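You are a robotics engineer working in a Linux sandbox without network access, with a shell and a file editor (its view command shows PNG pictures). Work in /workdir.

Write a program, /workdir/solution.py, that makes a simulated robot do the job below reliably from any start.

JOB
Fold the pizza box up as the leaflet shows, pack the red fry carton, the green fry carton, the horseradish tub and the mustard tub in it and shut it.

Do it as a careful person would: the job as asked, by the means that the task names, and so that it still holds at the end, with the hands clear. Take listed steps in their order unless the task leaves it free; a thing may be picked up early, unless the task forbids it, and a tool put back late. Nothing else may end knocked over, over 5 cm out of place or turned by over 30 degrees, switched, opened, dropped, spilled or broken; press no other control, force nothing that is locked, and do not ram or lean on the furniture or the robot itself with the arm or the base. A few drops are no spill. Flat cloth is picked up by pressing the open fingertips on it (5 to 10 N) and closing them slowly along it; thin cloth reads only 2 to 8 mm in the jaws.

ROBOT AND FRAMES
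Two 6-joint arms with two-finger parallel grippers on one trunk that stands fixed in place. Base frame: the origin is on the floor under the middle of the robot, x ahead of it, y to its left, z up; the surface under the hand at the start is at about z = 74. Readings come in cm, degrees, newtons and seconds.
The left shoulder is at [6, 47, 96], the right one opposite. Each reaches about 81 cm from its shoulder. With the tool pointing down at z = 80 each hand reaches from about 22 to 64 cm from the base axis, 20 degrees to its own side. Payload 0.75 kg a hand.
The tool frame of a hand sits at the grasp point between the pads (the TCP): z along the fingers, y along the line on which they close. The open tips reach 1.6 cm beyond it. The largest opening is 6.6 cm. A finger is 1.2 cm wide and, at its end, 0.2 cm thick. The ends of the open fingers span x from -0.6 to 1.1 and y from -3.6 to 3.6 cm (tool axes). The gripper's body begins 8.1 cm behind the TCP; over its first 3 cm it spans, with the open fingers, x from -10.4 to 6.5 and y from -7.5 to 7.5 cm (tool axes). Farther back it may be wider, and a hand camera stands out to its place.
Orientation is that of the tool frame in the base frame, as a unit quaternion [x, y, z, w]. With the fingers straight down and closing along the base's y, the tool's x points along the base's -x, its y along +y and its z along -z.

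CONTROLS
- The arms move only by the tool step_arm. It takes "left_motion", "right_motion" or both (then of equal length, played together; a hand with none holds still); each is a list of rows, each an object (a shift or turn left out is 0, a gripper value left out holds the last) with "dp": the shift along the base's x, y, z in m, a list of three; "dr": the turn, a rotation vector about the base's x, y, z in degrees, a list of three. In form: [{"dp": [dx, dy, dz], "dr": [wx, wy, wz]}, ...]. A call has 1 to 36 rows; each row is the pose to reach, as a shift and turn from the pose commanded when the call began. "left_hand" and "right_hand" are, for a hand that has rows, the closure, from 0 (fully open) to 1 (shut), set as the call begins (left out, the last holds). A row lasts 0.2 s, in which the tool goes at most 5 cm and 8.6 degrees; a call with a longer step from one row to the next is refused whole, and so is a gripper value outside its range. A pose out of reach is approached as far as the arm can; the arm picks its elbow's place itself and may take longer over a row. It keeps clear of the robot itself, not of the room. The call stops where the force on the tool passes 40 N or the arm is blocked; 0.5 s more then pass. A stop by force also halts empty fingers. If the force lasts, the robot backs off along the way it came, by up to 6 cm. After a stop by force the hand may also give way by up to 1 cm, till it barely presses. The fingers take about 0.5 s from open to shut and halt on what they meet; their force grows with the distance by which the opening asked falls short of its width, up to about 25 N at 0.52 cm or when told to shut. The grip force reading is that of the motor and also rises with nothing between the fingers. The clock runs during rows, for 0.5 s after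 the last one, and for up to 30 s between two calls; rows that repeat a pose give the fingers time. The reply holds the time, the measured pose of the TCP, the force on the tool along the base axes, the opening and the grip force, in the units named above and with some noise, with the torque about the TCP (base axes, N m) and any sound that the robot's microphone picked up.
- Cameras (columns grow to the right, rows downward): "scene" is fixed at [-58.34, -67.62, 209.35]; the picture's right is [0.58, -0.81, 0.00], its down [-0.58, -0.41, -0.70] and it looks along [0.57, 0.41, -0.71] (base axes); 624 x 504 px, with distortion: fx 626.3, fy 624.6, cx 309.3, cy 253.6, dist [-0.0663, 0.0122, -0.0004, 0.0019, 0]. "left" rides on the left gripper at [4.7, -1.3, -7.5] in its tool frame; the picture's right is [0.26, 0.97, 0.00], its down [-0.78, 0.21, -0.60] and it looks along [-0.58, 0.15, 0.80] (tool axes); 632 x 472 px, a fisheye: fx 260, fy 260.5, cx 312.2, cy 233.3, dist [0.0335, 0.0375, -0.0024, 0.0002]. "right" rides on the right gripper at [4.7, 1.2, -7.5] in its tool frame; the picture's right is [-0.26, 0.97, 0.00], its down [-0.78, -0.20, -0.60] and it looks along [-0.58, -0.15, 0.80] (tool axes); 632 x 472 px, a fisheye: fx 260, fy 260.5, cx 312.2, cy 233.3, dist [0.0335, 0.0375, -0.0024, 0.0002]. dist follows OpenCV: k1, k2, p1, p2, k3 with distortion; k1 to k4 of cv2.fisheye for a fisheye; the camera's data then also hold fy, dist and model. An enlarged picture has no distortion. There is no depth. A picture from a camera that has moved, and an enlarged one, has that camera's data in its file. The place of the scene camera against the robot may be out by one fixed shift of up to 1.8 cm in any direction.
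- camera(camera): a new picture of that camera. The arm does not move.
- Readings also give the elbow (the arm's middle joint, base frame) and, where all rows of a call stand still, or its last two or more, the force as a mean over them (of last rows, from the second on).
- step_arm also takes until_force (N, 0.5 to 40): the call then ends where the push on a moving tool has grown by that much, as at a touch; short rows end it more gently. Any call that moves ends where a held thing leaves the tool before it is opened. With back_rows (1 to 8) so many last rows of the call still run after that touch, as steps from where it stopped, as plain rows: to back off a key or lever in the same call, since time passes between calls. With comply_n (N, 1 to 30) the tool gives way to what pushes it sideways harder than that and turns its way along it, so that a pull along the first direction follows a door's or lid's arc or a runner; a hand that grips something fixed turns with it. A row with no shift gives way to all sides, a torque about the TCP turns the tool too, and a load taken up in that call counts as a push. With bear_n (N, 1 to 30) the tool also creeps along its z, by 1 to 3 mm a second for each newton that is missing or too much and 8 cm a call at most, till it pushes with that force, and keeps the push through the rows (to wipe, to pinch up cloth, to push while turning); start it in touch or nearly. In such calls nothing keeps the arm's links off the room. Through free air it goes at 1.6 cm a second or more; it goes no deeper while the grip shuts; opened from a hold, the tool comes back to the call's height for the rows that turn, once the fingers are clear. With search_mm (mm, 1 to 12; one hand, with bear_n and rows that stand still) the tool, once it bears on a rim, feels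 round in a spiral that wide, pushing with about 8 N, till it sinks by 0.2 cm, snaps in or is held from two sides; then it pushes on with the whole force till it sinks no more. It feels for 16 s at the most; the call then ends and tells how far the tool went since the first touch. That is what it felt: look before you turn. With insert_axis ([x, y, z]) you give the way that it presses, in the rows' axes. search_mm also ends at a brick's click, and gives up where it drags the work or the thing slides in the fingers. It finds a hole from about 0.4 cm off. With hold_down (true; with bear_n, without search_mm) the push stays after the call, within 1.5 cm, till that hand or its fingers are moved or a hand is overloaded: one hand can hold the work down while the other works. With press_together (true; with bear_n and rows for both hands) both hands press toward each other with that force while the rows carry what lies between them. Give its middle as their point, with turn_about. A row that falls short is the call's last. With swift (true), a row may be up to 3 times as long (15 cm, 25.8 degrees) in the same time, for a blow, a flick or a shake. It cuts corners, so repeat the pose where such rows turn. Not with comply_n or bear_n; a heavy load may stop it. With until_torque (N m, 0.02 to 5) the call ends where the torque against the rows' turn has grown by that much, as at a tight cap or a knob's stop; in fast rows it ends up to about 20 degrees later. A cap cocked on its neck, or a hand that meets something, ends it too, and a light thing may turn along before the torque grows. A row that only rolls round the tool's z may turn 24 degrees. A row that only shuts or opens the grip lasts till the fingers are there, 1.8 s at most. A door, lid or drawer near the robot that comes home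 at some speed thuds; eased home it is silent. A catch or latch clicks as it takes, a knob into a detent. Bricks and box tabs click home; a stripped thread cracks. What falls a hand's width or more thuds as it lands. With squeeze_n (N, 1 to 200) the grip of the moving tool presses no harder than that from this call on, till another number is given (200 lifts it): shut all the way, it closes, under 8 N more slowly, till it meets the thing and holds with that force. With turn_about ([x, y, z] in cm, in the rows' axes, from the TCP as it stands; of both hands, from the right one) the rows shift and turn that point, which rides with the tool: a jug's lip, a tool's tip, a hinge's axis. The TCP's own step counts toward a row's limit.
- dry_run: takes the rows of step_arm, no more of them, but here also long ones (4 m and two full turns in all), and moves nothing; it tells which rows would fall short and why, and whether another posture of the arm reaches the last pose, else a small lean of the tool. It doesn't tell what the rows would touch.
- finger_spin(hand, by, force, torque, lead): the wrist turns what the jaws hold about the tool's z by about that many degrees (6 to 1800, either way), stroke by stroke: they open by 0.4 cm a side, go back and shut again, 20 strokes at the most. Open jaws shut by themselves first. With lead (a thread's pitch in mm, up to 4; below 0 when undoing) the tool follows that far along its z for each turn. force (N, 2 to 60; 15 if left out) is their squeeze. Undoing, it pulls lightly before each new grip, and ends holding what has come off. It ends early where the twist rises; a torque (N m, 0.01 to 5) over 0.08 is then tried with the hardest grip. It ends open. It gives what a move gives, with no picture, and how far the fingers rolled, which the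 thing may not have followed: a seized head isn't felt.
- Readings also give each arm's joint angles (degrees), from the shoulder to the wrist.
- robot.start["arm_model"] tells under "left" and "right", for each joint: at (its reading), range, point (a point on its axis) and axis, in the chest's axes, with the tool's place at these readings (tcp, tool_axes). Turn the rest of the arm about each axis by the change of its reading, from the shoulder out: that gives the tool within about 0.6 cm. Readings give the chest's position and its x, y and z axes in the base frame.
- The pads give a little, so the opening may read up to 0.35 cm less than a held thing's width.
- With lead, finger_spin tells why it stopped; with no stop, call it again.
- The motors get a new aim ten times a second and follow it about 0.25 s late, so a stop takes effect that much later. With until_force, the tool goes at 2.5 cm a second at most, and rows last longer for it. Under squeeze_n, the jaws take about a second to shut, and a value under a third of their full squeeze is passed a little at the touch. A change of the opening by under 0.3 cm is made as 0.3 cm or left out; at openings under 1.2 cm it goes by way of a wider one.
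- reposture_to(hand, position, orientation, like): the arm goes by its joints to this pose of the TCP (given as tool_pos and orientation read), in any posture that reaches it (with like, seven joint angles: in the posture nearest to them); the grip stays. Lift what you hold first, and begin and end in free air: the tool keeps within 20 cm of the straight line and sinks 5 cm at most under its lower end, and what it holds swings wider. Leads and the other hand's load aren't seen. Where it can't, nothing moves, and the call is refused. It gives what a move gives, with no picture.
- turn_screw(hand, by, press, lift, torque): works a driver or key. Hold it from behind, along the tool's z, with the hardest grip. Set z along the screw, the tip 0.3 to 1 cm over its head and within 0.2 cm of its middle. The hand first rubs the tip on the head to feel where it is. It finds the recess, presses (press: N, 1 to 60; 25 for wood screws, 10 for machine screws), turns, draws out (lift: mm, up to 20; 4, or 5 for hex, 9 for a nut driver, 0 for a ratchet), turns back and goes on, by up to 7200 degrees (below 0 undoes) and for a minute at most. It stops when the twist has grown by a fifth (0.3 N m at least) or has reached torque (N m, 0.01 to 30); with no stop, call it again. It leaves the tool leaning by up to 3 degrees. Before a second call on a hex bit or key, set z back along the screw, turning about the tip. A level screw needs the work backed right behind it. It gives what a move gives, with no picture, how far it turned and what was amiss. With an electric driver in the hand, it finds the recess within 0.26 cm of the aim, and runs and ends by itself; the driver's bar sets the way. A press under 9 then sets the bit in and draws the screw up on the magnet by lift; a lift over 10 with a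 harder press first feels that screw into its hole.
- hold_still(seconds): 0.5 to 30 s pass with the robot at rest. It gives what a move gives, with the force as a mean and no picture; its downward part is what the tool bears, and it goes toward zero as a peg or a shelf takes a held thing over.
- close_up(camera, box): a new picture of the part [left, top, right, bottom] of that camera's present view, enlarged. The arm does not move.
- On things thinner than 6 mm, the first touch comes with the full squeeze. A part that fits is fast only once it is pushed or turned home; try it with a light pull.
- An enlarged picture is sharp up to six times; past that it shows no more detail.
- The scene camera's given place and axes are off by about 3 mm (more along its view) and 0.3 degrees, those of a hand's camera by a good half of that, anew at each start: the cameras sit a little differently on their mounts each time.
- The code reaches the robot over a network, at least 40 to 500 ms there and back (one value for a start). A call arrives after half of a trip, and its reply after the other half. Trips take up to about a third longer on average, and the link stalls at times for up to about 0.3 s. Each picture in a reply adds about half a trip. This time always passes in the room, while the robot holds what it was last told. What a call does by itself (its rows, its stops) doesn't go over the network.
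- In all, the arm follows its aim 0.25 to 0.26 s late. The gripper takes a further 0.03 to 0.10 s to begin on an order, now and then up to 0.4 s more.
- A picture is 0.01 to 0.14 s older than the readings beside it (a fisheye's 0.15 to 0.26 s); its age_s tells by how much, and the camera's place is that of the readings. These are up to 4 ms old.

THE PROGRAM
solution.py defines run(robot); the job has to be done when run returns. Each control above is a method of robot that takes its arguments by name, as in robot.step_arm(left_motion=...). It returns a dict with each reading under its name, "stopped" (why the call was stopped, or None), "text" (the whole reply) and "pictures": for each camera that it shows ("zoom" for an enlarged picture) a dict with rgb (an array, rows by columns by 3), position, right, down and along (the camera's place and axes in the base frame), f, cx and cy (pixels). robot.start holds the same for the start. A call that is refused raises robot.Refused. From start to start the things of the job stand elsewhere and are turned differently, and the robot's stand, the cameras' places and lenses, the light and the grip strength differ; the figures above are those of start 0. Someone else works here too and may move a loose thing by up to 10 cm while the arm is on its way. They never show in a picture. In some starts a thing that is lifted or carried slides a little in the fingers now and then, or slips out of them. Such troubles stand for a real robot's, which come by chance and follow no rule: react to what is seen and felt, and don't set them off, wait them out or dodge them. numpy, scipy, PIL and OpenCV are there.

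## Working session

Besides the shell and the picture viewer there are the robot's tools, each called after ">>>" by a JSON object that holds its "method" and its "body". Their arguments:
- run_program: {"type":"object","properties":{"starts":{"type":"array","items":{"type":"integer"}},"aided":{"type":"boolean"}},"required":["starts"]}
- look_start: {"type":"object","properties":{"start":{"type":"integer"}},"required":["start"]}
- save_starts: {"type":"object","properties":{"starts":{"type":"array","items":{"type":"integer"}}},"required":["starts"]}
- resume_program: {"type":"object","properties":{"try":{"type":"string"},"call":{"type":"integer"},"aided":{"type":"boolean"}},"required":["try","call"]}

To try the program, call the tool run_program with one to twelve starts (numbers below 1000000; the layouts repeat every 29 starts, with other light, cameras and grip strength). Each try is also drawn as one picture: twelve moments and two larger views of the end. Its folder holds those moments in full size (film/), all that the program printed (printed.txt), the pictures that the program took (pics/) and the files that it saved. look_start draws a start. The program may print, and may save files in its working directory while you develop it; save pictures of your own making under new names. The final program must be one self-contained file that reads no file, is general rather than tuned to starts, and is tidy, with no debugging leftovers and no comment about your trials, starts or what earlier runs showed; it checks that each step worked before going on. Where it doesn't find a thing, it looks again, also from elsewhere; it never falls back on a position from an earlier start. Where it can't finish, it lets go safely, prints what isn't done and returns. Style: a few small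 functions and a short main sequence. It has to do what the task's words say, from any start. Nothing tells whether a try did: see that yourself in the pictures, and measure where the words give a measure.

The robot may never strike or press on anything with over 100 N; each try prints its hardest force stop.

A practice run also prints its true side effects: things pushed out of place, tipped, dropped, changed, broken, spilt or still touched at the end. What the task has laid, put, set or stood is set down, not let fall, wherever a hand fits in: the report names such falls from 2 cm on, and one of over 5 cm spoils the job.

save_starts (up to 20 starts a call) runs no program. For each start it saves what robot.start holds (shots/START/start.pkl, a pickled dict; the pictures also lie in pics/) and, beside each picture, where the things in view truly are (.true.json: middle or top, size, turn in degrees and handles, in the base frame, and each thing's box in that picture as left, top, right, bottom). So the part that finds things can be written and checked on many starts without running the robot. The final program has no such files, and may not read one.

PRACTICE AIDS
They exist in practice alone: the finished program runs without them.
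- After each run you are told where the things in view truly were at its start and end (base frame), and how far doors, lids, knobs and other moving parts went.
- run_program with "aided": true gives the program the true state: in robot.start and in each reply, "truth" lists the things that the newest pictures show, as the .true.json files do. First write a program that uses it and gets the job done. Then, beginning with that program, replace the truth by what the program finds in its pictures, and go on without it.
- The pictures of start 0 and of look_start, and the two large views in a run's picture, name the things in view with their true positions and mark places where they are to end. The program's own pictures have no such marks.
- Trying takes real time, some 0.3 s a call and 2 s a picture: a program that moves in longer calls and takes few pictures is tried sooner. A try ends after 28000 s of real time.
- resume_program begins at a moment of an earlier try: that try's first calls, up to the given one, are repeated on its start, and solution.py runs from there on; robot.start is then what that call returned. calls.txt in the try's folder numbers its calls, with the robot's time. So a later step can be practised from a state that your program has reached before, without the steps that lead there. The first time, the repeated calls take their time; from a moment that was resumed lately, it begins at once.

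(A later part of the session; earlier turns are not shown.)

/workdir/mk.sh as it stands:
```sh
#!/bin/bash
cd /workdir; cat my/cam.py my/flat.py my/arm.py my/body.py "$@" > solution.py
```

```bash
cd /workdir/s && wc -l *.py && cat mk.sh && cat a_geo.py b_arm.py
```

```text
    93 a_geo.py
   194 b_arm.py
   104 c_box.py
   154 d_cam.py
   158 d_fit.py
   112 dev.py
   138 e_move.py
   103 e_survey.py
     2 ed.py
    26 ev.py
   455 f_fold.py
    74 fake.py
     7 fd.py
    23 feas.py
   234 g_pack.py
    34 h_main.py
    12 i_run.py
    30 lib.py
     9 off.py
     8 pk.py
    21 plan.py
    11 t.py
    12 t10.py
    13 t11.py
    29 t2.py
    13 t3.py
     9 t4.py
    22 t5.py
    16 t6.py
     6 t7.py
    24 t8.py
    18 t9.py
    16 tr.py
     4 x1.py
     9 x2.py
    15 x3.py
    17 x4.py
  2225 total
#!/bin/bash
cd /workdir/s; cat a_geo.py b_arm.py c_box.py d_cam.py d_fit.py e_move.py e_survey.py f_fold.py g_pack.py h_main.py i_run.py dev.py "$@" > ../solution.py; python3 -m py_compile ../solution.py
"""Folds a pizza box, packs two fry cartons and two sauce tubs in it and shuts it (cm, degrees, newtons)."""
from collections import namedtuple
from contextlib import suppress
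from itertools import product

import cv2
import numpy as np
from scipy.optimize import least_squares
from scipy.spatial import cKDTree
from scipy.spatial.distance import cdist
from scipy.spatial.transform import Rotation

TABLE = 74.0
X, Y, Z = np.eye(3)
SIGNS = (1, -1)


class Failed(Exception):
    """A step could not be done."""


# ---------------------------------------------------------------- poses

def turn(vector):
    return cv2.Rodrigues(np.radians(np.asarray(vector, float)))[0]


def unit(vector):
    return np.asarray(vector, float) / np.linalg.norm(vector)


def pose(place=(0, 0, 0), axes=np.eye(3)):
    T = np.eye(4)
    T[:3, :3], T[:3, 3] = axes, place
    return T


def inv(T):
    return pose(-T[:3, :3].T @ T[:3, 3], T[:3, :3].T)


def carry(T, points):
    return np.asarray(points, float) @ T[:3, :3].T + T[:3, 3]


def gap(A, B):
    """The shift and the turn that lead from pose A to pose B."""
    return np.r_[B[:3, 3] - A[:3, 3], Rotation.from_matrix(B[:3, :3] @ A[:3, :3].T).as_rotvec(degrees=True)]


def nudge(T, step):
    return pose(T[:3, 3] + step[:3], turn(step[3:]) @ T[:3, :3])


def shifted(T, shift):
    return pose(T[:3, 3] + shift, T[:3, :3])


def arc(radius, angle, along=0.0):
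    """A point in a crease's frame: x is the panel lying flat, z its inner side, y runs along the crease."""
    return np.array([radius * np.cos(np.radians(angle)), along, radius * np.sin(np.radians(angle))])


def hand(tip, pointing, closing, offset=0.0):
    """The tool pose that has the fingertip at tool y = offset on the given point."""
    z = unit(pointing)
    y = unit(closing - z * np.dot(closing, z))
    axes = np.array([np.cross(y, z), y, z]).T
    return pose(tip - axes @ (0.27, offset, 1.6), axes)


def leaning(tip, bearing, lean, flip):
    """A hand on a point that leans towards the given compass bearing, with its fingers side by side."""
    back = turn(Z * bearing) @ X
    return hand(tip, -Z - np.tan(np.radians(lean)) * back, flip * np.cross(Z, back))


def astride(H, tip, elevation, offset, flip, tilt=0):
    """A hand across the crease H that comes from the given elevation; offset > 0 means its outer finger's tip."""
    return H @ hand(tip, -arc(1, elevation, np.tan(np.radians(tilt))), flip * arc(1, elevation - 90), flip * offset)


def slanting(H, tip, angle, tilt, end, flip, offset=0.0, out=0.0):
    """A hand with its pads at an angle about the crease H. It points along the crease from the given end,
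    or by tilt towards it; offset > 0 means the tip of the finger that is ahead in the sense of folding."""
    pointing = -end * Y * np.cos(np.radians(tilt)) - arc(np.sin(np.radians(tilt)), angle)
    return H @ hand(tip - out * pointing, pointing, flip * arc(1, angle + 90), flip * offset)


def along_axes(H, vector):
    return H[:3, :3] @ np.asarray(vector, float)


# ---------------------------------------------------------------- arms

JOINTS = [0, 1, 3, 4, 5, 6]
UPPER, FORE, TOOL = np.array([5.95, 0, 30]), 30.0, 20.0
FRICTION = np.array([0.3, 0.5, 0.45, 0.17, 0.18, 0.33])
STIFFNESS = np.array([100.0, 400, 400, 30, 65, 18])
SAG = np.array([0, 0.9, 0.45, 0, 0, 0])
OPEN = 6.6
FINGER = np.array([(.3, .3, 1, .6), (.3, .55, -.1, .8), (-.2, .85, -1.4, .9), (.9, .85, -1.4, .9), (-.7, 1.3, -3.2, 1.1),
                   (1.3, 1.3, -3.2, 1.1), (-1.2, 1.7, -5.5, 1.4), (1.6, 1.7, -5.5, 1.4)])
PALM = np.array([(x, y, -9, 1.9) for x in (-2.2, 1.4) for y in (-6, -3, 0, 3, 6)] + [
    (5, 0, -7.6, 1.7), (-5.5, 0, -11.5, 1.8), (-9, 0, -11.8, 3), (0, 0, -12, 3), (0, 0, -16, 3.5), (0, 0, -20, 3.6)])
FINGERS = 2 * len(FINGER)


class Arm:
    """Kinematics of one arm, with what has been learnt of its reading errors and its sag."""

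    def __init__(self, name, start):
        model, camera = start['arm_model'][name], start['pictures'][name]
        self.name, self.sign = name, (-1 if name == 'left' else 1)
        self.shoulder = np.add(model['point'][1], start['chest position'])
        self.limits = np.array(model['range'])[JOINTS]
        self.limits[2, 1] = 157
        self.q = np.array(model['at'])[JOINTS]
        self.goal = self.q.copy()
        self.error = self.learnt = np.zeros(15)
        self.bias, self.slack, self.push = -SAG, np.zeros(6), np.zeros(3)
        self.width, self.force, self.adrift = OPEN, np.zeros(3), False
        self.sent = pose(self.chain(self.q + self.bias)[0][:3, 3], np.diag([-1.0, 1, -1]))
        self.mount = inv(self.chain(self.q)[0]) @ camera_pose(camera)

    def chain(self, q):
        """The tool's pose, the joints' axes and a point on each."""
        upper = turn(Z * self.sign * q[0]) @ turn(Y * q[1])
        fore = upper @ turn(Y * q[2]) @ turn(Z * self.sign * q[3])
        tool = fore @ turn(Y * q[4]) @ turn(Z * self.sign * q[5])
        elbow = self.shoulder + upper @ UPPER
        wrist = elbow + FORE * fore[:, 2]
        axes = [Z * self.sign, upper[:, 1], upper[:, 1], fore[:, 2] * self.sign, fore[:, 1], tool[:, 2] * self.sign]
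        return pose(wrist + TOOL * tool[:, 2], tool), np.array(axes), np.array([self.shoulder] * 2 + [elbow] + [wrist] * 3)

    def tool(self, q=None, error=None):
        error = self.error if error is None else error
        return shifted(self.chain((self.q if q is None else q) + error[:6])[0], error[6:9])

    def eye(self, q=None, error=None):
        error = self.error if error is None else error
        return self.tool(q, error) @ self.mount @ pose(error[9:12], turn(error[12:]))

    def solve(self, T, near=None, margin=1.5):
        """The joint readings for a tool pose, or None where it is out of reach."""
        wrist = T[:3, 3] - TOOL * T[:3, 2] - self.error[6:9] - self.shoulder
        upper, crook = np.linalg.norm(UPPER), np.arctan2(UPPER[0], UPPER[2])
        cosine = (wrist @ wrist - upper ** 2 - FORE ** 2) / (2 * upper * FORE)
        if abs(cosine) > np.cos(np.radians(3.5 * margin)):
            return None
        bend, swing = np.arccos(cosine), np.arctan2(wrist[1], wrist[0])
        rise = np.arctan2(np.hypot(*wrist[:2]), wrist[2]) - np.arctan2(FORE * np.sin(bend), upper + FORE * cosine) - crook
        M = (turn(Z * np.degrees(swing)) @ turn(Y * np.degrees(rise + bend + crook))).T @ T[:3, :3]
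        found = [np.degrees([self.sign * swing, rise, bend + crook, self.sign * np.arctan2(s * M[1, 2], s * M[0, 2]),
                             s * np.arccos(np.clip(M[2, 2], -1, 1)), self.sign * np.arctan2(s * M[2, 1], -s * M[2, 0])])
                 - self.error[:6] for s in (1, -1)]
        q = found[0] if near is None else min(found, key=lambda q: abs(q[3] - near[3]))
        return q if np.all((q > self.limits[:, 0] + margin) & (q < self.limits[:, 1] - margin)) else None

    def spheres(self, q=None, width=None):
        """Fingers, hand and forearm as spheres (x, y, z, radius), the fingers first."""
        T, _, points = self.chain((self.goal if q is None else q) + self.error[:6])
        finger = FINGER + [0, (self.width if width is None else width) / 2, 0, 0]
        parts = np.r_[finger, finger * [1, -1, 1, 1], PALM]
        fore = points[3] + np.linspace(0.15, 1, 7)[:, None] * (points[2] - points[3])
        return np.c_[np.r_[carry(T, parts[:, :3]), fore] + self.error[6:9], np.r_[parts[:, 3], [3.6] * 7]]

    def body(self):
        """The whole arm as spheres, where it is now."""
        elbow = self.chain(self.q)[2][2]
        return np.r_[self.spheres(self.q), np.c_[np.linspace(self.shoulder - 15 * Z, self.shoulder, 4), [6] * 4], np.c_[np.linspace(self.shoulder, elbow, 9), [4.5] * 9]]

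    def plan(self, way, speed=3.0, spin=6.0):
        """Steps (joint readings, push) through tool poses, each of which may come paired with a push."""
        T0, push0, q, steps = self.tool(self.goal), self.push, self.goal, []
        for stop in way:
            T, push = stop if isinstance(stop, tuple) else (stop, np.zeros(3))
            d = gap(T0, T)
            n = int(np.ceil(max(np.linalg.norm(d[:3]) / speed, np.linalg.norm(d[3:]) / spin, np.linalg.norm(push - push0) / 3, 0.1)))
            for share in np.arange(1, n + 1) / n:
                last, q = q, self.solve(nudge(T0, d * share), q)
                if q is None or np.abs(q - last).max() > 60:
                    raise Failed(f'the {self.name} arm cannot reach {T[:3, 3].round()}')
                steps.append((q, push0 + (push - push0) * share))
            T0, push0 = T, push
        return steps

    def command(self, q, push):
        """The pose to send for a step: it leads the joints by their sag, their friction and the strain of the push."""
        self.slack = np.clip(self.slack + (q - self.goal) / 0.1, -1, 1)
        self.goal, self.push = q, push
        T, axes, points = self.chain(q)
        strain = np.cross(axes, carry(T, 1.6 * Z) - points) @ push / STIFFNESS
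        return self.chain(q + self.bias + FRICTION * self.slack + strain)[0]

    def learn(self):
        self.bias = np.clip(self.bias + np.clip(self.goal - self.q, -1, 1), -SAG - 1.5, 1.5 - SAG)
        self.goal = self.q.copy()


class Rig:
    """The robot's calls, keeping both arms' state up to date."""

    def __init__(self, robot):
        self.robot = robot
        self.arms = [Arm(name, robot.start) for name in ('left', 'right')]
        self.clicks, self.held, self.front, self.station = 0, None, None, None
        self.greys, self.scene, self.scene_error = {}, robot.start['pictures']['scene'], np.zeros(6)
        self.box, self.items, self.fixed, self.tried = None, {}, np.zeros((0, 3)), []
        self.note(robot.start)

    def other(self, arm):
        return self.arms[arm is self.arms[0]]

    def note(self, reply):
        for arm in self.arms:
            arm.q = np.array(reply[arm.name + '_joint angles'])[JOINTS]
            arm.force = np.array(reply[arm.name + '_wrist_force'])
            arm.width = reply[arm.name + '_finger_gap']
        self.clicks += reply['text'].count('click')
        return reply

    def look(self, camera):
        return self.robot.camera(camera=camera)['pictures'][camera]

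    def wait(self, seconds):
        self.note(self.robot.hold_still(seconds=seconds))

    def play(self, paths, grips={}, rest=0, **options):
        """Runs planned steps of one or both arms; tells whether they ran to their end."""
        count = max(map(len, paths.values())) + rest
        marks = [[arm.sent for arm in paths]]
        for k in range(count):
            steps = [(A, gap(A, arm.command(*path[min(k, len(path) - 1)]))) for A, (arm, path) in zip(marks[-1], paths.items())]
            n = 1 + int(max(max(np.linalg.norm(d[:3]) / 4.8, np.linalg.norm(d[3:]) / 8.4) for _, d in steps))
            marks += [[nudge(A, d * share) for A, d in steps] for share in np.arange(1, n + 1) / n]
        for first in range(1, len(marks), 36):
            for arm, poses in zip(paths, zip(*marks[first:first + 36])):
                options[arm.name + '_motion'] = [{'dp': (d[:3] / 100).tolist(), 'dr': d[3:].tolist()} for d in (gap(arm.sent, T) for T in poses)]
                arm.sent = poses[-1]
                if arm in grips:
                    options[arm.name + '_hand'] = float(np.clip(1 - grips[arm] / OPEN, 0, 1))
            reply = self.note(self.robot.step_arm(**options))
            if reply['stopped']:
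                for arm in self.arms:
                    arm.goal, arm.sent, arm.push, arm.adrift = arm.q.copy(), arm.chain(arm.q)[0], np.zeros(3), True
                return False
            for arm in paths:
                if f'{arm.name} hand out of reach' in reply['text']:
                    self.resume(arm)
                    return False
        return True

    def move(self, arm, way, speed=3.0, spin=6.0, grip=None, **options):
        return self.play({arm: arm.plan(way, speed, spin)}, {} if grip is None else {arm: grip}, **options)

    def resume(self, arm):
        """A stop leaves the commanded pose unknown; this sets it anew, in free air."""
        for lift in (0, 2, 5):
            q = arm.solve(shifted(arm.tool(), lift * Z), arm.q, 0)
            T = arm.command(arm.q if q is None else q, np.zeros(3))
            try:
                self.note(self.robot.reposture_to(hand=arm.name, position=T[:3, 3].tolist(), orientation=Rotation.from_matrix(T[:3, :3]).as_quat().tolist()))
            except self.robot.Refused:
                continue
            arm.sent, arm.adrift = T, False
            return
        arm.goal, arm.sent, arm.adrift = arm.q.copy(), arm.chain(arm.q)[0], True

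    def insist(self, arm, way, within=0.12, most=22):
        """Pushes harder along the given way till the tool has got as far as it was sent."""
        for _ in range(4):
            T = arm.tool(arm.goal)
            short = (T[:3, 3] - arm.tool()[:3, 3]) @ way
            if short < within or arm.push @ way > most or not self.move(arm, [(T, arm.push + way * min(4, 5 * short + 0.5))], rest=1):
                return

    def settle(self, arm, T, within=0.12):
        """Brings the tool onto T in free air by its readings."""
        for _ in range(2):
            arm.learn()
            if np.linalg.norm(arm.tool()[:3, 3] - T[:3, 3]) < within:
                return
            self.move(arm, [T], 1.5, 3, rest=1)
        arm.learn()
```

```bash
cd /workdir/s && cat c_box.py d_cam.py
```

```text
# ---------------------------------------------------------------- the box
# Its frame: the middle of the floor, y towards the lid, the front at -y; a side s is +1 or -1 along x.

def both(half):
    return half + [(-x, y) for x, y in half[::-1]]


CARD, WALL = 0.28, 5.32
PANELS = {  # name: (parent, a point of the crease, the way from the crease into the panel, outline lying flat)
    'floor': (None, None, None, both([(9.15, -9.65), (9.15, 9.65)])),
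    'front': ('floor', (0, -9.65), -Y, both([(9.25, -9.65), (9.25, -14.96)])),
    'top': ('front', (0, -14.96), -Y, both([(9.1, -14.96), (8.92, -15.64)])),
    'inner': ('top', (0, -15.64), -Y, both([(8.9, -15.64), (8.6, -20.85)])),
    'back': ('floor', (0, 9.65), Y, both([(9.15, 9.65), (9.15, 14.96)])),
    'lid': ('back', (0, 14.96), Y, both([(8.8, 14.96), (8.8, 33.26)])),
    'flap': ('lid', (0, 33.26), Y, both([(8.24, 33.26), (7.06, 37.77)]))}
for _s in (1, -1):
    PANELS['side', _s] = ('floor', (9.15 * _s, 0), X * _s, [(x * _s, y) for x, y in [(9.15, -9.4), (14.47, -9.4), (14.47, 9.4), (9.15, 9.4)]])
    PANELS['wing', _s] = ('lid', (8.7 * _s, 24), X * _s, [(x * _s, y) for x, y in [
        (8.7, 15.35), (10.05, 16.1), (11.25, 17.15), (12.27, 18.65), (13.22, 20.55), (13.22, 30.88), (8.7, 32.66)]])
    for _name, _e in (('front ear', -1), ('back ear', 1)):
        PANELS[_name, _s] = (('side', _s), (9.15 * _s, 9.32 * _e), Y * _e, [(x * _s, y * _e) for x, y in [
            (9.5, 9.32), (14.28, 9.32), (14.28, 13.3), (13.3, 15.35), (9.5, 15.35)]])


def filled(outline, height=0.0, step=1.0):
    """Points that cover a flat outline."""
    outline = np.array(outline, np.float32)
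    grid = product(*[np.linspace(lo, hi, int((hi - lo) / step) + 2) for lo, hi in zip(outline.min(0), outline.max(0))])
    return np.array([(x, y, height) for x, y in grid if cv2.pointPolygonTest(outline, (float(x), float(y)), True) > -0.3])


def sides(outline):
    """The corners of a convex outline, the way to the next corner and the outward direction between them."""
    corners = np.c_[outline, [CARD / 2] * len(outline)]
    ways = np.roll(corners, -1, 0) - corners
    outward = np.cross(ways, Z) / np.linalg.norm(ways, axis=1)[:, None]
    return corners, ways, outward * np.sign(outward[0] @ (corners[0] - corners.mean(0)))


def flat_crease(name):
    _, point, out, _ = PANELS[name]
    return pose((*point, CARD / 2), np.array([out, np.cross(Z, out), Z]).T)


def standing(x, y, yaw, height=0.0):
    return pose((x, y, TABLE + height), turn(Z * yaw))


SHEETS = {name: filled(panel[3], CARD / 2) for name, panel in PANELS.items()}
SIDES = [sides(panel[3]) for panel in PANELS.values()]
RIM_PANEL, RIM_POINT, RIM_OUT = map(np.array, zip(*[
    (k, corner + share * way, out) for k, panel in enumerate(SIDES) for corner, way, out in zip(*panel)
    for share in np.linspace(0, 1, int(np.linalg.norm(way) / 0.7) + 1, endpoint=False)[1:]]))
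CREASES = {name: flat_crease(name) for name in PANELS if name != 'floor'}


class Box:
    """Where the box stands and how far each crease is folded; frames carry the panels there from the flat blank."""

    def __init__(self, place, angles=()):
        self.place = np.array(place, float)
        self.angles = {**dict.fromkeys(CREASES, 0.0), **dict(angles)}
        self.floor = standing(*self.place)
        self.frames = {'floor': self.floor}
        for name, C in CREASES.items():
            parent, angle = self.frames[PANELS[name][0]], self.angles[name]
            self.frames[name] = parent @ C @ pose(axes=turn(-Y * angle)) @ inv(C) if angle else parent

    def bent(self, angles):
        return Box(self.place, {**self.angles, **angles})

    def crease(self, name, along=0.0):
        return self.frames[PANELS[name][0]] @ CREASES[name] @ pose(Y * along)

    def points(self):
        return np.concatenate([carry(self.frames[name], sheet) for name, sheet in SHEETS.items()])

    def rim(self):
        """Points along the edges of all panels, with the outward direction and the panel's normal at each."""
        frames = np.array(list(self.frames.values()))[RIM_PANEL, :3]
        turned = [np.einsum('nij,nj->ni', frames[..., :3], vectors) for vectors in (RIM_POINT, RIM_OUT)]
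        return turned[0] + frames[..., 3], turned[1], frames[..., 2]

    def depth(self, origin, points):
        """Where the rays from origin through the points first meet the card, as shares of the way to them."""
        nearest = np.full(len(points), np.inf)
        for T, (corners, _, outward) in zip(self.frames.values(), SIDES):
            start, ways = carry(inv(T), origin), (points - origin) @ T[:3, :3]
            share = (CARD / 2 - start[2]) / (ways[:, 2] + 1e-12)
            inside = ((start + share[:, None] * ways) @ outward.T < (corners * outward).sum(1) + 0.12).all(1) & (share > 0)
            nearest[inside] = np.minimum(nearest, share)[inside]
        return nearest


# ---------------------------------------------------------------- the things to pack
# Their frame: the middle of the underside, x along the length.

Kind = namedtuple('Kind', 'outline width height turns score nearest')
CARTON = Kind(both([(5.9, -2.7), (5.9, 2.7)]), 5.4, 2.4, (0, 180), 0.48, 25.5)
FRIES = np.array(both([(5.3, -2.35), (5.3, 2.35)]))
TUB = Kind([tuple(arc(2.55, angle)[::2]) for angle in range(0, 360, 20)], 5.1, 2.7, range(0, 360, 30), 0.55, 22.5)
KINDS = {'red fry carton': CARTON, 'green fry carton': CARTON, 'horseradish tub': TUB, 'mustard tub': TUB}
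TOPS = {name: filled(kind.outline, kind.height) for name, kind in KINDS.items()}
# ---------------------------------------------------------------- pictures

def camera_pose(picture):
    return pose(picture['position'], Rotation.from_matrix(np.array([picture['right'], picture['down'], picture['along']]).T).as_matrix())


def project(picture, eye, points):
    """The pixels of points, seen from the camera pose eye."""
    x, y, z = np.moveaxis(carry(inv(eye), points), -1, 0)
    k = picture.get('dist')
    if picture.get('model') == 'fisheye':
        r = np.hypot(x, y) + 1e-9
        angle = np.arctan2(r, z)
        scale = angle * np.polyval([*k[::-1], 1], angle ** 2) / r
        u, v = x * scale, y * scale
    else:
        u, v = x / np.maximum(z, 1e-3), y / np.maximum(z, 1e-3)
        if k is not None:
            r2 = u * u + v * v
            scale = np.polyval([k[4], k[1], k[0], 1], r2)
            u, v = u * scale + 2 * k[2] * u * v + k[3] * (r2 + 2 * u * u), v * scale + k[2] * (r2 + 2 * v * v) + 2 * k[3] * u * v
    return np.stack([picture['cx'] + picture['f'] * u, picture['cy'] + picture.get('fy', picture['f']) * v], -1)


def ramp(values, low, high):
    return np.clip((values - low) / (high - low), 0, 1)


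def grid(middle=(52, 3), half=(40, 69), step=0.5, height=0.0):
    """Points over the table, x along the rows and y along the columns."""
    x, y = np.meshgrid(*[np.arange(m - h, m + h, step) for m, h in zip(middle, half)], indexing='ij')
    return np.dstack([x, y, np.full_like(x, TABLE + height)])


def sampled(image, pixels):
    pixels = np.asarray(pixels, np.float32)
    return cv2.remap(image, pixels[..., 0], pixels[..., 1], cv2.INTER_LINEAR) if pixels.size else pixels[..., 0]


class View:
    """A picture in colours relative to the table's grey, with the parts that the arms hide marked."""

    def __init__(self, rig, picture, arm=None):
        self.picture, self.arm, self.q = picture, arm, arm and arm.q.copy()
        self.aim(rig)
        logs = np.log(cv2.GaussianBlur(picture['rgb'].astype(np.float32), (0, 0), 0.7) + 3)
        self.seen = self.unhidden(rig)
        if arm not in rig.greys:
            rig.greys[arm] = self.grey(logs)
        red, green, blue = np.moveaxis(logs - rig.greys[arm], -1, 0)
        self.warmth, self.redness, self.light, self.known = red - blue, red - green, green, {}

    def aim(self, rig):
        self.eye = self.arm.eye(self.q) if self.arm else nudge(camera_pose(self.picture), rig.scene_error)

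    def pixels(self, points):
        return project(self.picture, self.eye, points)

    def unhidden(self, rig):
        seen = np.ones(self.picture['rgb'].shape[:2], np.float32)
        if self.arm:
            cv2.circle(seen, (int(self.picture['cx']), int(self.picture['cy'])), 500, 0, 2 * int(500 - 1.2 * self.picture['f']))
        for arm in rig.arms:
            spheres = arm.spheres(arm.q)[:FINGERS] if arm is self.arm else arm.body()
            local = carry(inv(self.eye), spheres[:, :3])
            for pixel, radius, point in zip(self.pixels(spheres[:, :3]), spheres[:, 3], local):
                distance = np.linalg.norm(point)
                if point[2] > 0.2 * distance:
                    cv2.circle(seen, tuple(pixel.astype(int).tolist()), int(self.picture['f'] * (radius + 0.1 + distance / 150) / distance), 0, -1)
        return seen

    def grey(self, logs):
        """The table's colour: that of the coolest of the well lit parts before the robot."""
        pixels = self.pixels(grid((47, 9), (20, 45), 1))
        colours = sampled(logs, pixels)[sampled(self.seen, pixels) > 0.9]
        colours = colours[colours[:, 1] > np.percentile(colours[:, 1], 60) - 0.45]
        warmth = colours[:, 0] - colours[:, 2]
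        return np.median(colours[np.abs(warmth - np.percentile(warmth, 20)) < 0.07], 0).astype(np.float32)

    def evidence(self, name):
        """From -1 (something else) over 0 (not known) to 1 (the named thing)."""
        if name in self.known:
            return self.known[name]
        warmth, redness, light = self.warmth, self.redness, self.light
        value = {'box': lambda: (2 * ramp(warmth, 0.1, 0.36) - 0.7) * ramp(light, -1.3, -0.9) - 0.3,
                 'table': lambda: 2 * ramp(np.abs(warmth), 0.22, 0.14) * ramp(np.abs(redness - warmth / 2), 0.08, 0.05)
                 * ramp(light, -0.75, -0.55) * ramp(light, 0.5, 0.35) - 1,
                 'pale': lambda: ramp(light, 0.05, 0.3) * ramp(np.abs(warmth), 0.4, 0.25),
                 'fries': lambda: 2 * ramp(warmth + light / 2, 0.55, 0.72) * ramp(redness, 0.8, 0.6) - 1,
                 'rim': lambda: ramp(redness, 0.55, 0.85) - ramp(redness, -0.15, -0.4),
                 'horseradish tub': lambda: 2.5 * np.clip(light - warmth / 2, -1, 1),
                 'mustard tub': lambda: 2 * ramp(warmth - 2 * redness, 0.2, 0.45) * ramp(warmth, 0.2, 0.4) - 1}[name]()
        return self.known.setdefault(name, value * self.seen)

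    def covered(self, outlines):
        """The pixels within any of the outlines, at half size."""
        mask = np.zeros(self.seen[::2, ::2].shape, np.uint8)
        for outline in outlines:
            cv2.fillPoly(mask, [np.clip(outline * 4, -1e5, 1e5).astype(np.int32)], 1, shift=3)
        return mask


def plan_view(views, name, points):
    """The evidence for a thing at a grid of points, as a mean over the views in which steep ones count most."""
    total, weight = 0, 1e-3
    for view in views:
        pixels, rays = view.pixels(points), view.eye[:3, 3] - points
        steep = (rays[..., 2] / np.linalg.norm(rays, axis=2)) ** 3
        total, weight = total + steep * sampled(view.evidence(name), pixels), weight + steep * sampled(view.seen, pixels)
    return total / weight


def search(image, points, outlines, yaws, gate=1):
    """The score and the place at which flat outlines best stand out from their surroundings in a plan view."""
    step = points[1, 0, 0] - points[0, 0, 0]
    half = int((max(np.linalg.norm(outline, axis=1).max() for outline in outlines) + 2) / step)
    found = []
    for yaw in yaws:
        inside = np.zeros((8 * half + 4, 8 * half + 4), np.float32)
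        for outline in outlines:
            cv2.fillPoly(inside, [np.round(4 * (outline @ turn(Z * yaw)[1::-1, :2].T / step + half) + 1.5).astype(np.int32)], 1)
        inside = cv2.resize(inside, None, fx=0.25, fy=0.25, interpolation=cv2.INTER_AREA)
        ring = cv2.dilate(inside, cv2.getStructuringElement(cv2.MORPH_ELLIPSE, (2 * int(1.5 / step) + 1,) * 2)) - inside
        scores = cv2.filter2D(image, -1, (inside / inside.sum() - ring / ring.sum()) / 2) * gate
        best = np.unravel_index(scores.argmax(), scores.shape)
        found.append((scores[best], (*points[best][:2], yaw)))
    return max(found)


def discs(image, step):
    """How well a disc of a tub's size stands out at each point of a plan view, by its face and by its rim."""
    half = int(4.55 / step)
    offsets = np.mgrid[-half:half + 1, -half:half + 1] * step
    radius = np.hypot(*offsets) + 1e-6
    face, beyond = (ramp(edge - radius, -step / 2, step / 2) for edge in (2.55, 4.05))
    ring, rim = beyond - face, np.exp(-((radius - 2.55) / 0.3) ** 2)
    slopes = np.array(np.gradient(cv2.GaussianBlur(image, (0, 0), 0.2 / step), step))
    slopes /= np.maximum(np.hypot(*slopes), 0.5)
    rimmed = -sum(cv2.filter2D(slope, -1, rim * offset / radius) for slope, offset in zip(slopes, offsets)) / rim.sum()
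    return rimmed / 2 + cv2.filter2D(image, -1, face / face.sum() - ring / ring.sum()) / 4


def spot(views, name, points):
    """The score and the place of a thing to pack whose top is in the plane of the points."""
    step = points[1, 0, 0] - points[0, 0, 0]
    if KINDS[name] is TUB:
        scores = discs(plan_view(views, name, points), step)
        return scores.max(), (*points.reshape(-1, 3)[scores.argmax(), :2], 0)
    rim = cv2.blur(plan_view(views, 'rim', points), (int(8 / step),) * 2)
    fries, gate = plan_view(views, 'fries', points), ramp(rim if 'red' in name else -rim, 0, 0.02)
    yaw = search(fries, points, [FRIES], range(0, 180, 10), gate)[1][2]
    return search(fries, points, [FRIES], range(yaw - 6, yaw + 7, 2), gate)
```

```bash
cd /workdir/s && cat d_fit.py e_move.py
```

```text
# ---------------------------------------------------------------- keeping track of the box

ARM_DOUBT = np.array([1, 1, 1, 3, 3, 4, .7, .7, .5, .15, .15, .15, .17, .17, .17])
SCENE_DOUBT = np.array([1, 1, 1, .3, .3, .3])
ANY = 140


class Contour:
    """The box's outline as a view should show it, and the edges that the view does show within reach of it."""

    def __init__(self, box, view, reach):
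        points, outward, normals = box.rim()
        origin, ways = view.eye[:3, 3], np.cross(outward, normals)
        across = np.cross(ways, points - origin)
        across *= (np.sign((across * outward).sum(1)) / np.linalg.norm(across, axis=1))[:, None]
        face = np.sign((across * normals).sum(1))[:, None] * CARD / 2
        points = points + face * normals
        free = np.isinf(box.depth(origin, points + 0.3 * across)) & np.isinf(box.depth(origin, points + 0.7 * across))
        pixels = view.pixels(points)
        free &= sampled(view.seen, pixels[None])[0] > 0.9
        self.view, self.index, self.face, pixels = view, np.flatnonzero(free), face[free], pixels[free]
        along, out = (view.pixels(points[free] + 0.01 * way[free]) - pixels for way in (ways, across))
        normal = along[:, ::-1] * (1, -1) / np.linalg.norm(along, axis=1)[:, None]
        scale = 100 * (normal * out).sum(1)[:, None]
        self.gauge = normal / scale
        offsets = np.linspace(-1, 1, 41)
        lines = pixels[:, None] + (normal * scale)[:, None] * reach * offsets[:, None]
        window = (normal * np.sign(scale) * np.maximum(3, 0.25 * np.abs(scale)))[:, None]
        steps = sum(s * sampled(view.evidence('box'), lines - s * part * window) for s in SIGNS for part in (0.2, 0.5, 1)) / 3
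        best = np.arange(len(pixels)), (steps - 0.1 * offsets ** 2).argmax(1)
        self.found, self.edges = steps[best] > 0.9, lines[best]

    def misses(self, rim):
        """How far each edge found lies from the outline."""
        pixels = self.view.pixels(rim[0][self.index] + self.face * rim[2][self.index])
        return ((pixels - self.edges) * self.gauge).sum(1)[self.found]


def fit(rig, views, reaches, place=(0, 0, 0), angles={}, arms=0.0, scene=0.0):
    """Lays the box's outline on its edges in the views by adjusting what is in doubt; gives each view's share that matches."""
    parts = [rig.box.place, list(rig.box.angles.values()), rig.arms[0].error, rig.arms[1].error, rig.scene_error]
    looking = [arms * ARM_DOUBT * any(view.arm is arm for view in views) for arm in rig.arms]
    doubt = np.r_[place, [angles.get(name, 0) for name in CREASES], looking[0], looking[1], scene * SCENE_DOUBT]
    change = np.zeros(np.count_nonzero(doubt))

    def adjust(change):
        values = np.concatenate(parts)
        values[doubt > 0] += change * doubt[doubt > 0]
        where, folds, rig.arms[0].error, rig.arms[1].error, rig.scene_error = np.split(values, np.cumsum([len(part) for part in parts[:-1]]))
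        rig.box = Box(where, zip(CREASES, folds))
        for view in views:
            view.aim(rig)
        return rig.box.rim()

    def residuals(change, scale):
        rim = adjust(change)
        misses = np.concatenate([contour.misses(rim) for contour in contours])
        return np.r_[np.sign(misses) * np.sqrt(np.log1p((misses / scale) ** 2)) / 2, change]

    rim = adjust(change)
    for reach in reaches:
        contours = [Contour(rig.box, view, reach) for view in views]
        change = least_squares(residuals, change, args=(reach / 4,), max_nfev=6).x
        rim = adjust(change)
    return np.array([(np.abs(contour.misses(rim)) < 0.2).sum() / (len(contour.index) + 10) for contour in contours])


def close_view(rig, points, margin):
    """An enlarged scene picture of the given points."""
    eye = nudge(camera_pose(rig.scene), rig.scene_error)
    pixels = project(rig.scene, eye, points)
    margin *= rig.scene['f'] / np.linalg.norm(points.mean(0) - eye[:3, 3])
    size = np.array(rig.scene['rgb'].shape[1::-1])
    corners = np.r_[np.clip(pixels.min(0) - margin, 0, size - 60), np.clip(pixels.max(0) + margin, 60, size)]
    return View(rig, rig.robot.close_up(camera='scene', box=corners.astype(int).tolist())['pictures']['zoom'])


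def hand_view(rig, arm):
    return View(rig, rig.look(arm.name), arm)


def cover(box, view):
    """The evidence for card within the box's outline, less that against it, in square centimetres."""
    pixels = view.pixels(box.rim()[0])
    inside = view.covered([pixels[RIM_PANEL == k] for k in range(len(PANELS))])
    return (inside * view.evidence('box')[::2, ::2]).sum() * (2 * np.linalg.norm(box.floor[:3, 3] - view.eye[:3, 3]) / view.picture['f']) ** 2


def edges(box, view, moved):
    """How well a view shows the edges of the given panels, leaving out those that fall on other edges."""
    points, outward, normals = box.rim()
    origin, own = view.eye[:3, 3], np.isin(RIM_PANEL, moved)
    distance = np.linalg.norm(points - origin, axis=1)
    rays = (points - origin) / distance[:, None]
    across = np.cross(np.cross(outward, normals), rays)[own]
    lines = view.pixels(points[own, None] + (across / np.linalg.norm(across, axis=1)[:, None])[:, None] * np.linspace(-0.45, 0.45, 10)[:, None])
    telling = (box.depth(origin, points[own]) > 1 - 0.5 / distance[own]) & (sampled(view.seen, lines).min(1) > 0.9) \
        & (cKDTree(rays[~own]).query(rays[own])[0] * distance[own] > 0.6)
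    light = sampled(view.light, lines)
    return (ramp(np.abs(light[:, 3:] - light[:, :-3]).max(1), 0.1, 0.35) - 0.5)[telling].sum()


def scan(rig, views, name, doubt=ANY):
    """Tries a crease at all angles within the doubt; tells whether it was far from where it was thought to be."""
    def score(step):
        box = rig.box.bent({name: thought + step})
        return sum(edges(box, view, moved) + cover(box, view) / 5 for view in views) - min(3, abs(step) / 4)

    thought, lowest = rig.box.angles[name], -45 if 'ear' in name[0] else -5
    frames = zip(rig.box.frames.values(), rig.box.bent({name: thought + 9}).frames.values())
    moved = [k for k, (A, B) in enumerate(frames) if not np.allclose(A, B)]
    best = max((step for step in range(-doubt, doubt + 1, 4) if lowest < thought + step < 110 or not step), key=score)
    rig.box = rig.box.bent({name: thought + best})
    return abs(best) > 9


def match(rig, views, changed, doubt=1):
    """Fits the box and the hands' errors in their present postures; gives the share of the outline that matches."""
    for view in views:
        if view.arm:
            view.arm.error = view.arm.learnt
    angles = {**dict.fromkeys(('back', 'lid', 'flap'), 3 * (rig.box.angles['back'] > 10)), **dict.fromkeys(changed, 7)}
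    shares = fit(rig, views, (2.5 * doubt, 1.5, 0.8, 0.4), doubt * np.array([1, 1, 3]), angles=angles, arms=0.35)
    return (shares.max() + shares[0]) / 2


def seek(rig, views, was, loose):
    """Searches round the place where the box was, in case it has been moved, and tries its loose creases anew."""
    views = [close_view(rig, was.points(), 15), *views[1:]]
    places = (Box(was.place + step, was.angles) for step in product(range(-12, 13, 2), range(-12, 13, 2), (-18, 0, 18)))
    rig.box = max(places, key=lambda box: cover(box, views[0]))
    fit(rig, views[:1], (4, 2), (2, 2, 8))
    match(rig, views, loose)
    return match(rig, views, [name for name in loose if scan(rig, views, name)])


def track(rig, views, expect, doubt):
    rig.box = was = rig.box.bent(expect)
    share = match(rig, views, expect)
    if doubt and any([scan(rig, views, name, doubt) for name in expect]):
        share = match(rig, views, expect)
    if share < 0.63:
        near, errors = rig.box, [arm.error for arm in rig.arms]
        loose = [name for name in ('front', 'top', 'inner', 'back', 'lid', 'flap') if name in expect or 10 < was.angles[name] < 80]
        found = seek(rig, views, was, loose)
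        if found > share + 0.07:
            return found
        rig.box, (rig.arms[0].error, rig.arms[1].error) = near, errors
    return share


def observe(rig, expect={}, eyes=(), doubt=ANY):
    """Looks at the box after its creases were to go to the expected angles, which they may miss by the doubt."""
    views = [close_view(rig, np.r_[rig.box.points(), rig.box.bent(expect).points()], 5)] + [hand_view(rig, arm) for arm in eyes]
    track(rig, views, expect, doubt)
    return rig.box


# ---------------------------------------------------------------- choosing postures and getting there

PLATFORM = np.array([16.8, 86])  # x of its front and z of its top, with the margin that the robot keeps
MAST = np.array([(8, 0, z) for z in range(84, 140, 3)], float)


def clutter(rig, skip=None):
    return np.concatenate([rig.fixed] + [carry(T, TOPS[name]) for name, T in rig.items.items() if name != skip])


def around(rig, skip=None):
    return np.r_[rig.box.points() if rig.box else np.zeros((0, 3)), clutter(rig, skip)]


def room(rig, arm, q, things, width=None, first=0, alone=False):
    """The least distance of the arm's spheres, from the given one on, to table, things and the other arm."""
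    own = arm.spheres(q, width)
    part = own[first:]
    platform = np.hypot(*np.maximum(part[:, :3:2] - arm.error[6:9:2] - PLATFORM, 0).T)
    least = (np.min([part[:, 2] - TABLE, platform, cdist(part[:, :3], np.r_[things, MAST]).min(1)], 0) - part[:, 3]).min()
    if alone:
        return least
    other = rig.other(arm).spheres()
    return min(least, (cdist(own[:, :3], other[:, :3]) - own[:, 3:] - other[:, 3]).min() - 1)


def trial(arm, poses):
    """The joint readings at a row of poses, or None where the arm cannot follow it with ease."""
    readings = [arm.solve(poses[0], margin=5)]
    for A, B in zip(poses, poses[1:]):
        q, d = readings[-1], gap(A, B)
        n = 1 + int(max(np.linalg.norm(d[:3]) / 15, np.linalg.norm(d[3:]) / 9))
        for k in range(1, n + 1):
            if q is not None:
                last, q = q, arm.solve(nudge(A, d * k / n), q, 5)
                if q is not None and np.abs(q - last).max() > 45:
                    return None
        readings.append(q)
    return None if readings[-1] is None else np.array(readings)


def choose(rig, arms, options, poses, things, cost=lambda *option: 0, alone=False):
    """The arm and option whose poses are in reach, with room around the hand, and at the least cost."""
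    found = []
    for arm, option in product(arms, options):
        readings = trial(arm, poses(*option))
        if readings is not None:
            stretch = max(0, 50 - readings[:, 2].min()) / 10 + max(0, 25 - np.abs(readings[:, 4]).min()) / 5 \
                + max(0, np.abs(readings[:, 5]).max() - 145) / 8
            found.append((cost(*option) + stretch + np.abs(readings[0] - arm.goal).max() / 200, arm, option, readings))
    best = None
    for price, arm, option, readings in sorted(found, key=lambda entry: entry[0]):
        if best is None or price < best[0]:
            least = min(room(rig, arm, q, things, OPEN, FINGERS, alone) for q in readings)
            price += 3 * max(0, 2 - least)
            if least > 0 and (best is None or price < best[0]):
                best = price, arm, option
    if best is None:
        raise Failed('no posture reaches the work')
    return best[1:]


def joint_path(arm, stops):
    path = []
    for a, b in zip(stops, stops[1:]):
        marks = [arm.tool(a + (b - a) * share) for share in np.linspace(0, 1, 7)]
        steps = np.array([gap(A, B) for A, B in zip(marks, marks[1:])])
        n = int(np.ceil(6 * max(np.linalg.norm(steps[:, :3], axis=1).max() / 3.5, np.linalg.norm(steps[:, 3:], axis=1).max() / 7.2, 0.01)))
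        path += [a + (b - a) * k / n for k in range(1, n + 1)]
    return path


def travel(rig, arm, T, grip=None):
    """Goes through free air to T, lifting or drawing in on the way as far as is needed."""
    if arm.adrift:
        rig.resume(arm)
    here, there = arm.tool(arm.goal), arm.solve(T)
    if there is None:
        raise Failed(f'the {arm.name} arm cannot reach {T[:3, 3].round()}')
    width, things = max(arm.width, grip or 0), around(rig)
    wanted = min(2.5, room(rig, arm, arm.goal, things, width), room(rig, arm, there, things, width)) - 0.3
    best = None
    for up, over, inward in sorted(product((0, 4, 9, 16), (0, 4, 9, 16), (0, 10, 20)), key=sum):
        stops = [arm.solve(shifted(A, Z * lift + inward * unit((arm.shoulder - A[:3, 3]) * (1, 1, 0))), near)
                 for A, lift, near in ((here, up, arm.goal), (T, over, there))]
        if all(q is not None for q in stops):
            path = joint_path(arm, [arm.goal, *stops, there])
            least = min(room(rig, arm, q, things, width) for q in path)
            if best is None or least > best[0]:
                best = least, path
            if least > wanted:
                break
    if best is None or best[0] < min(0, wanted):
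        raise Failed(f'the {arm.name} arm has no free way')
    if not rig.play({arm: [(q, np.zeros(3)) for q in best[1]]}, {arm: grip} if width == grip else {}):
        raise Failed(f'the {arm.name} arm was stopped on its way')
    if grip is not None and grip < width:
        rig.move(arm, [T], grip=grip)


def approach(rig, arm, hover, grip, look=None, far=np.inf):
    """Goes to a pose over the work, looks at the work from there and corrects the pose, unless it proves too far off."""
    for _ in range(4):
        travel(rig, arm, hover(), grip)
        look() if look else observe(rig, eyes=[arm])
        off = np.linalg.norm(gap(arm.tool(arm.goal), hover())[:3])
        if off > far:
            return False
        if off < 1:
            rig.settle(arm, hover())
            return True
    raise Failed('the work does not stay in its place')


def lift_off(rig, *arms):
    rig.play({arm: arm.plan([shifted(arm.tool(), height * Z) for height in (0.3, 3)]) for arm in arms})


def park(rig, arm, ahead=27, aside=38):
    T = pose((ahead, -aside * arm.sign, TABLE + 22), np.diag([-1.0, 1, -1]))
    if np.linalg.norm(gap(arm.tool(arm.goal), T)) > 5:
        travel(rig, arm, T, OPEN)


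def withdraw(rig):
    """Opens both hands, draws them back from what they touch and parks them."""
    rig.held = None
    for arm in rig.arms:
        T = arm.tool()
        for shift in (3 * Z - 5 * T[:3, 2], 3 * Z, -3 * T[:3, 2]):
            with suppress(Failed, rig.robot.Refused):
                rig.move(arm, [T, T, T, shifted(T, shift)], speed=1.5, grip=OPEN, squeeze_n=200)
                break
    for arm in 2 * rig.arms:
        with suppress(Failed, rig.robot.Refused):
            park(rig, arm)
```

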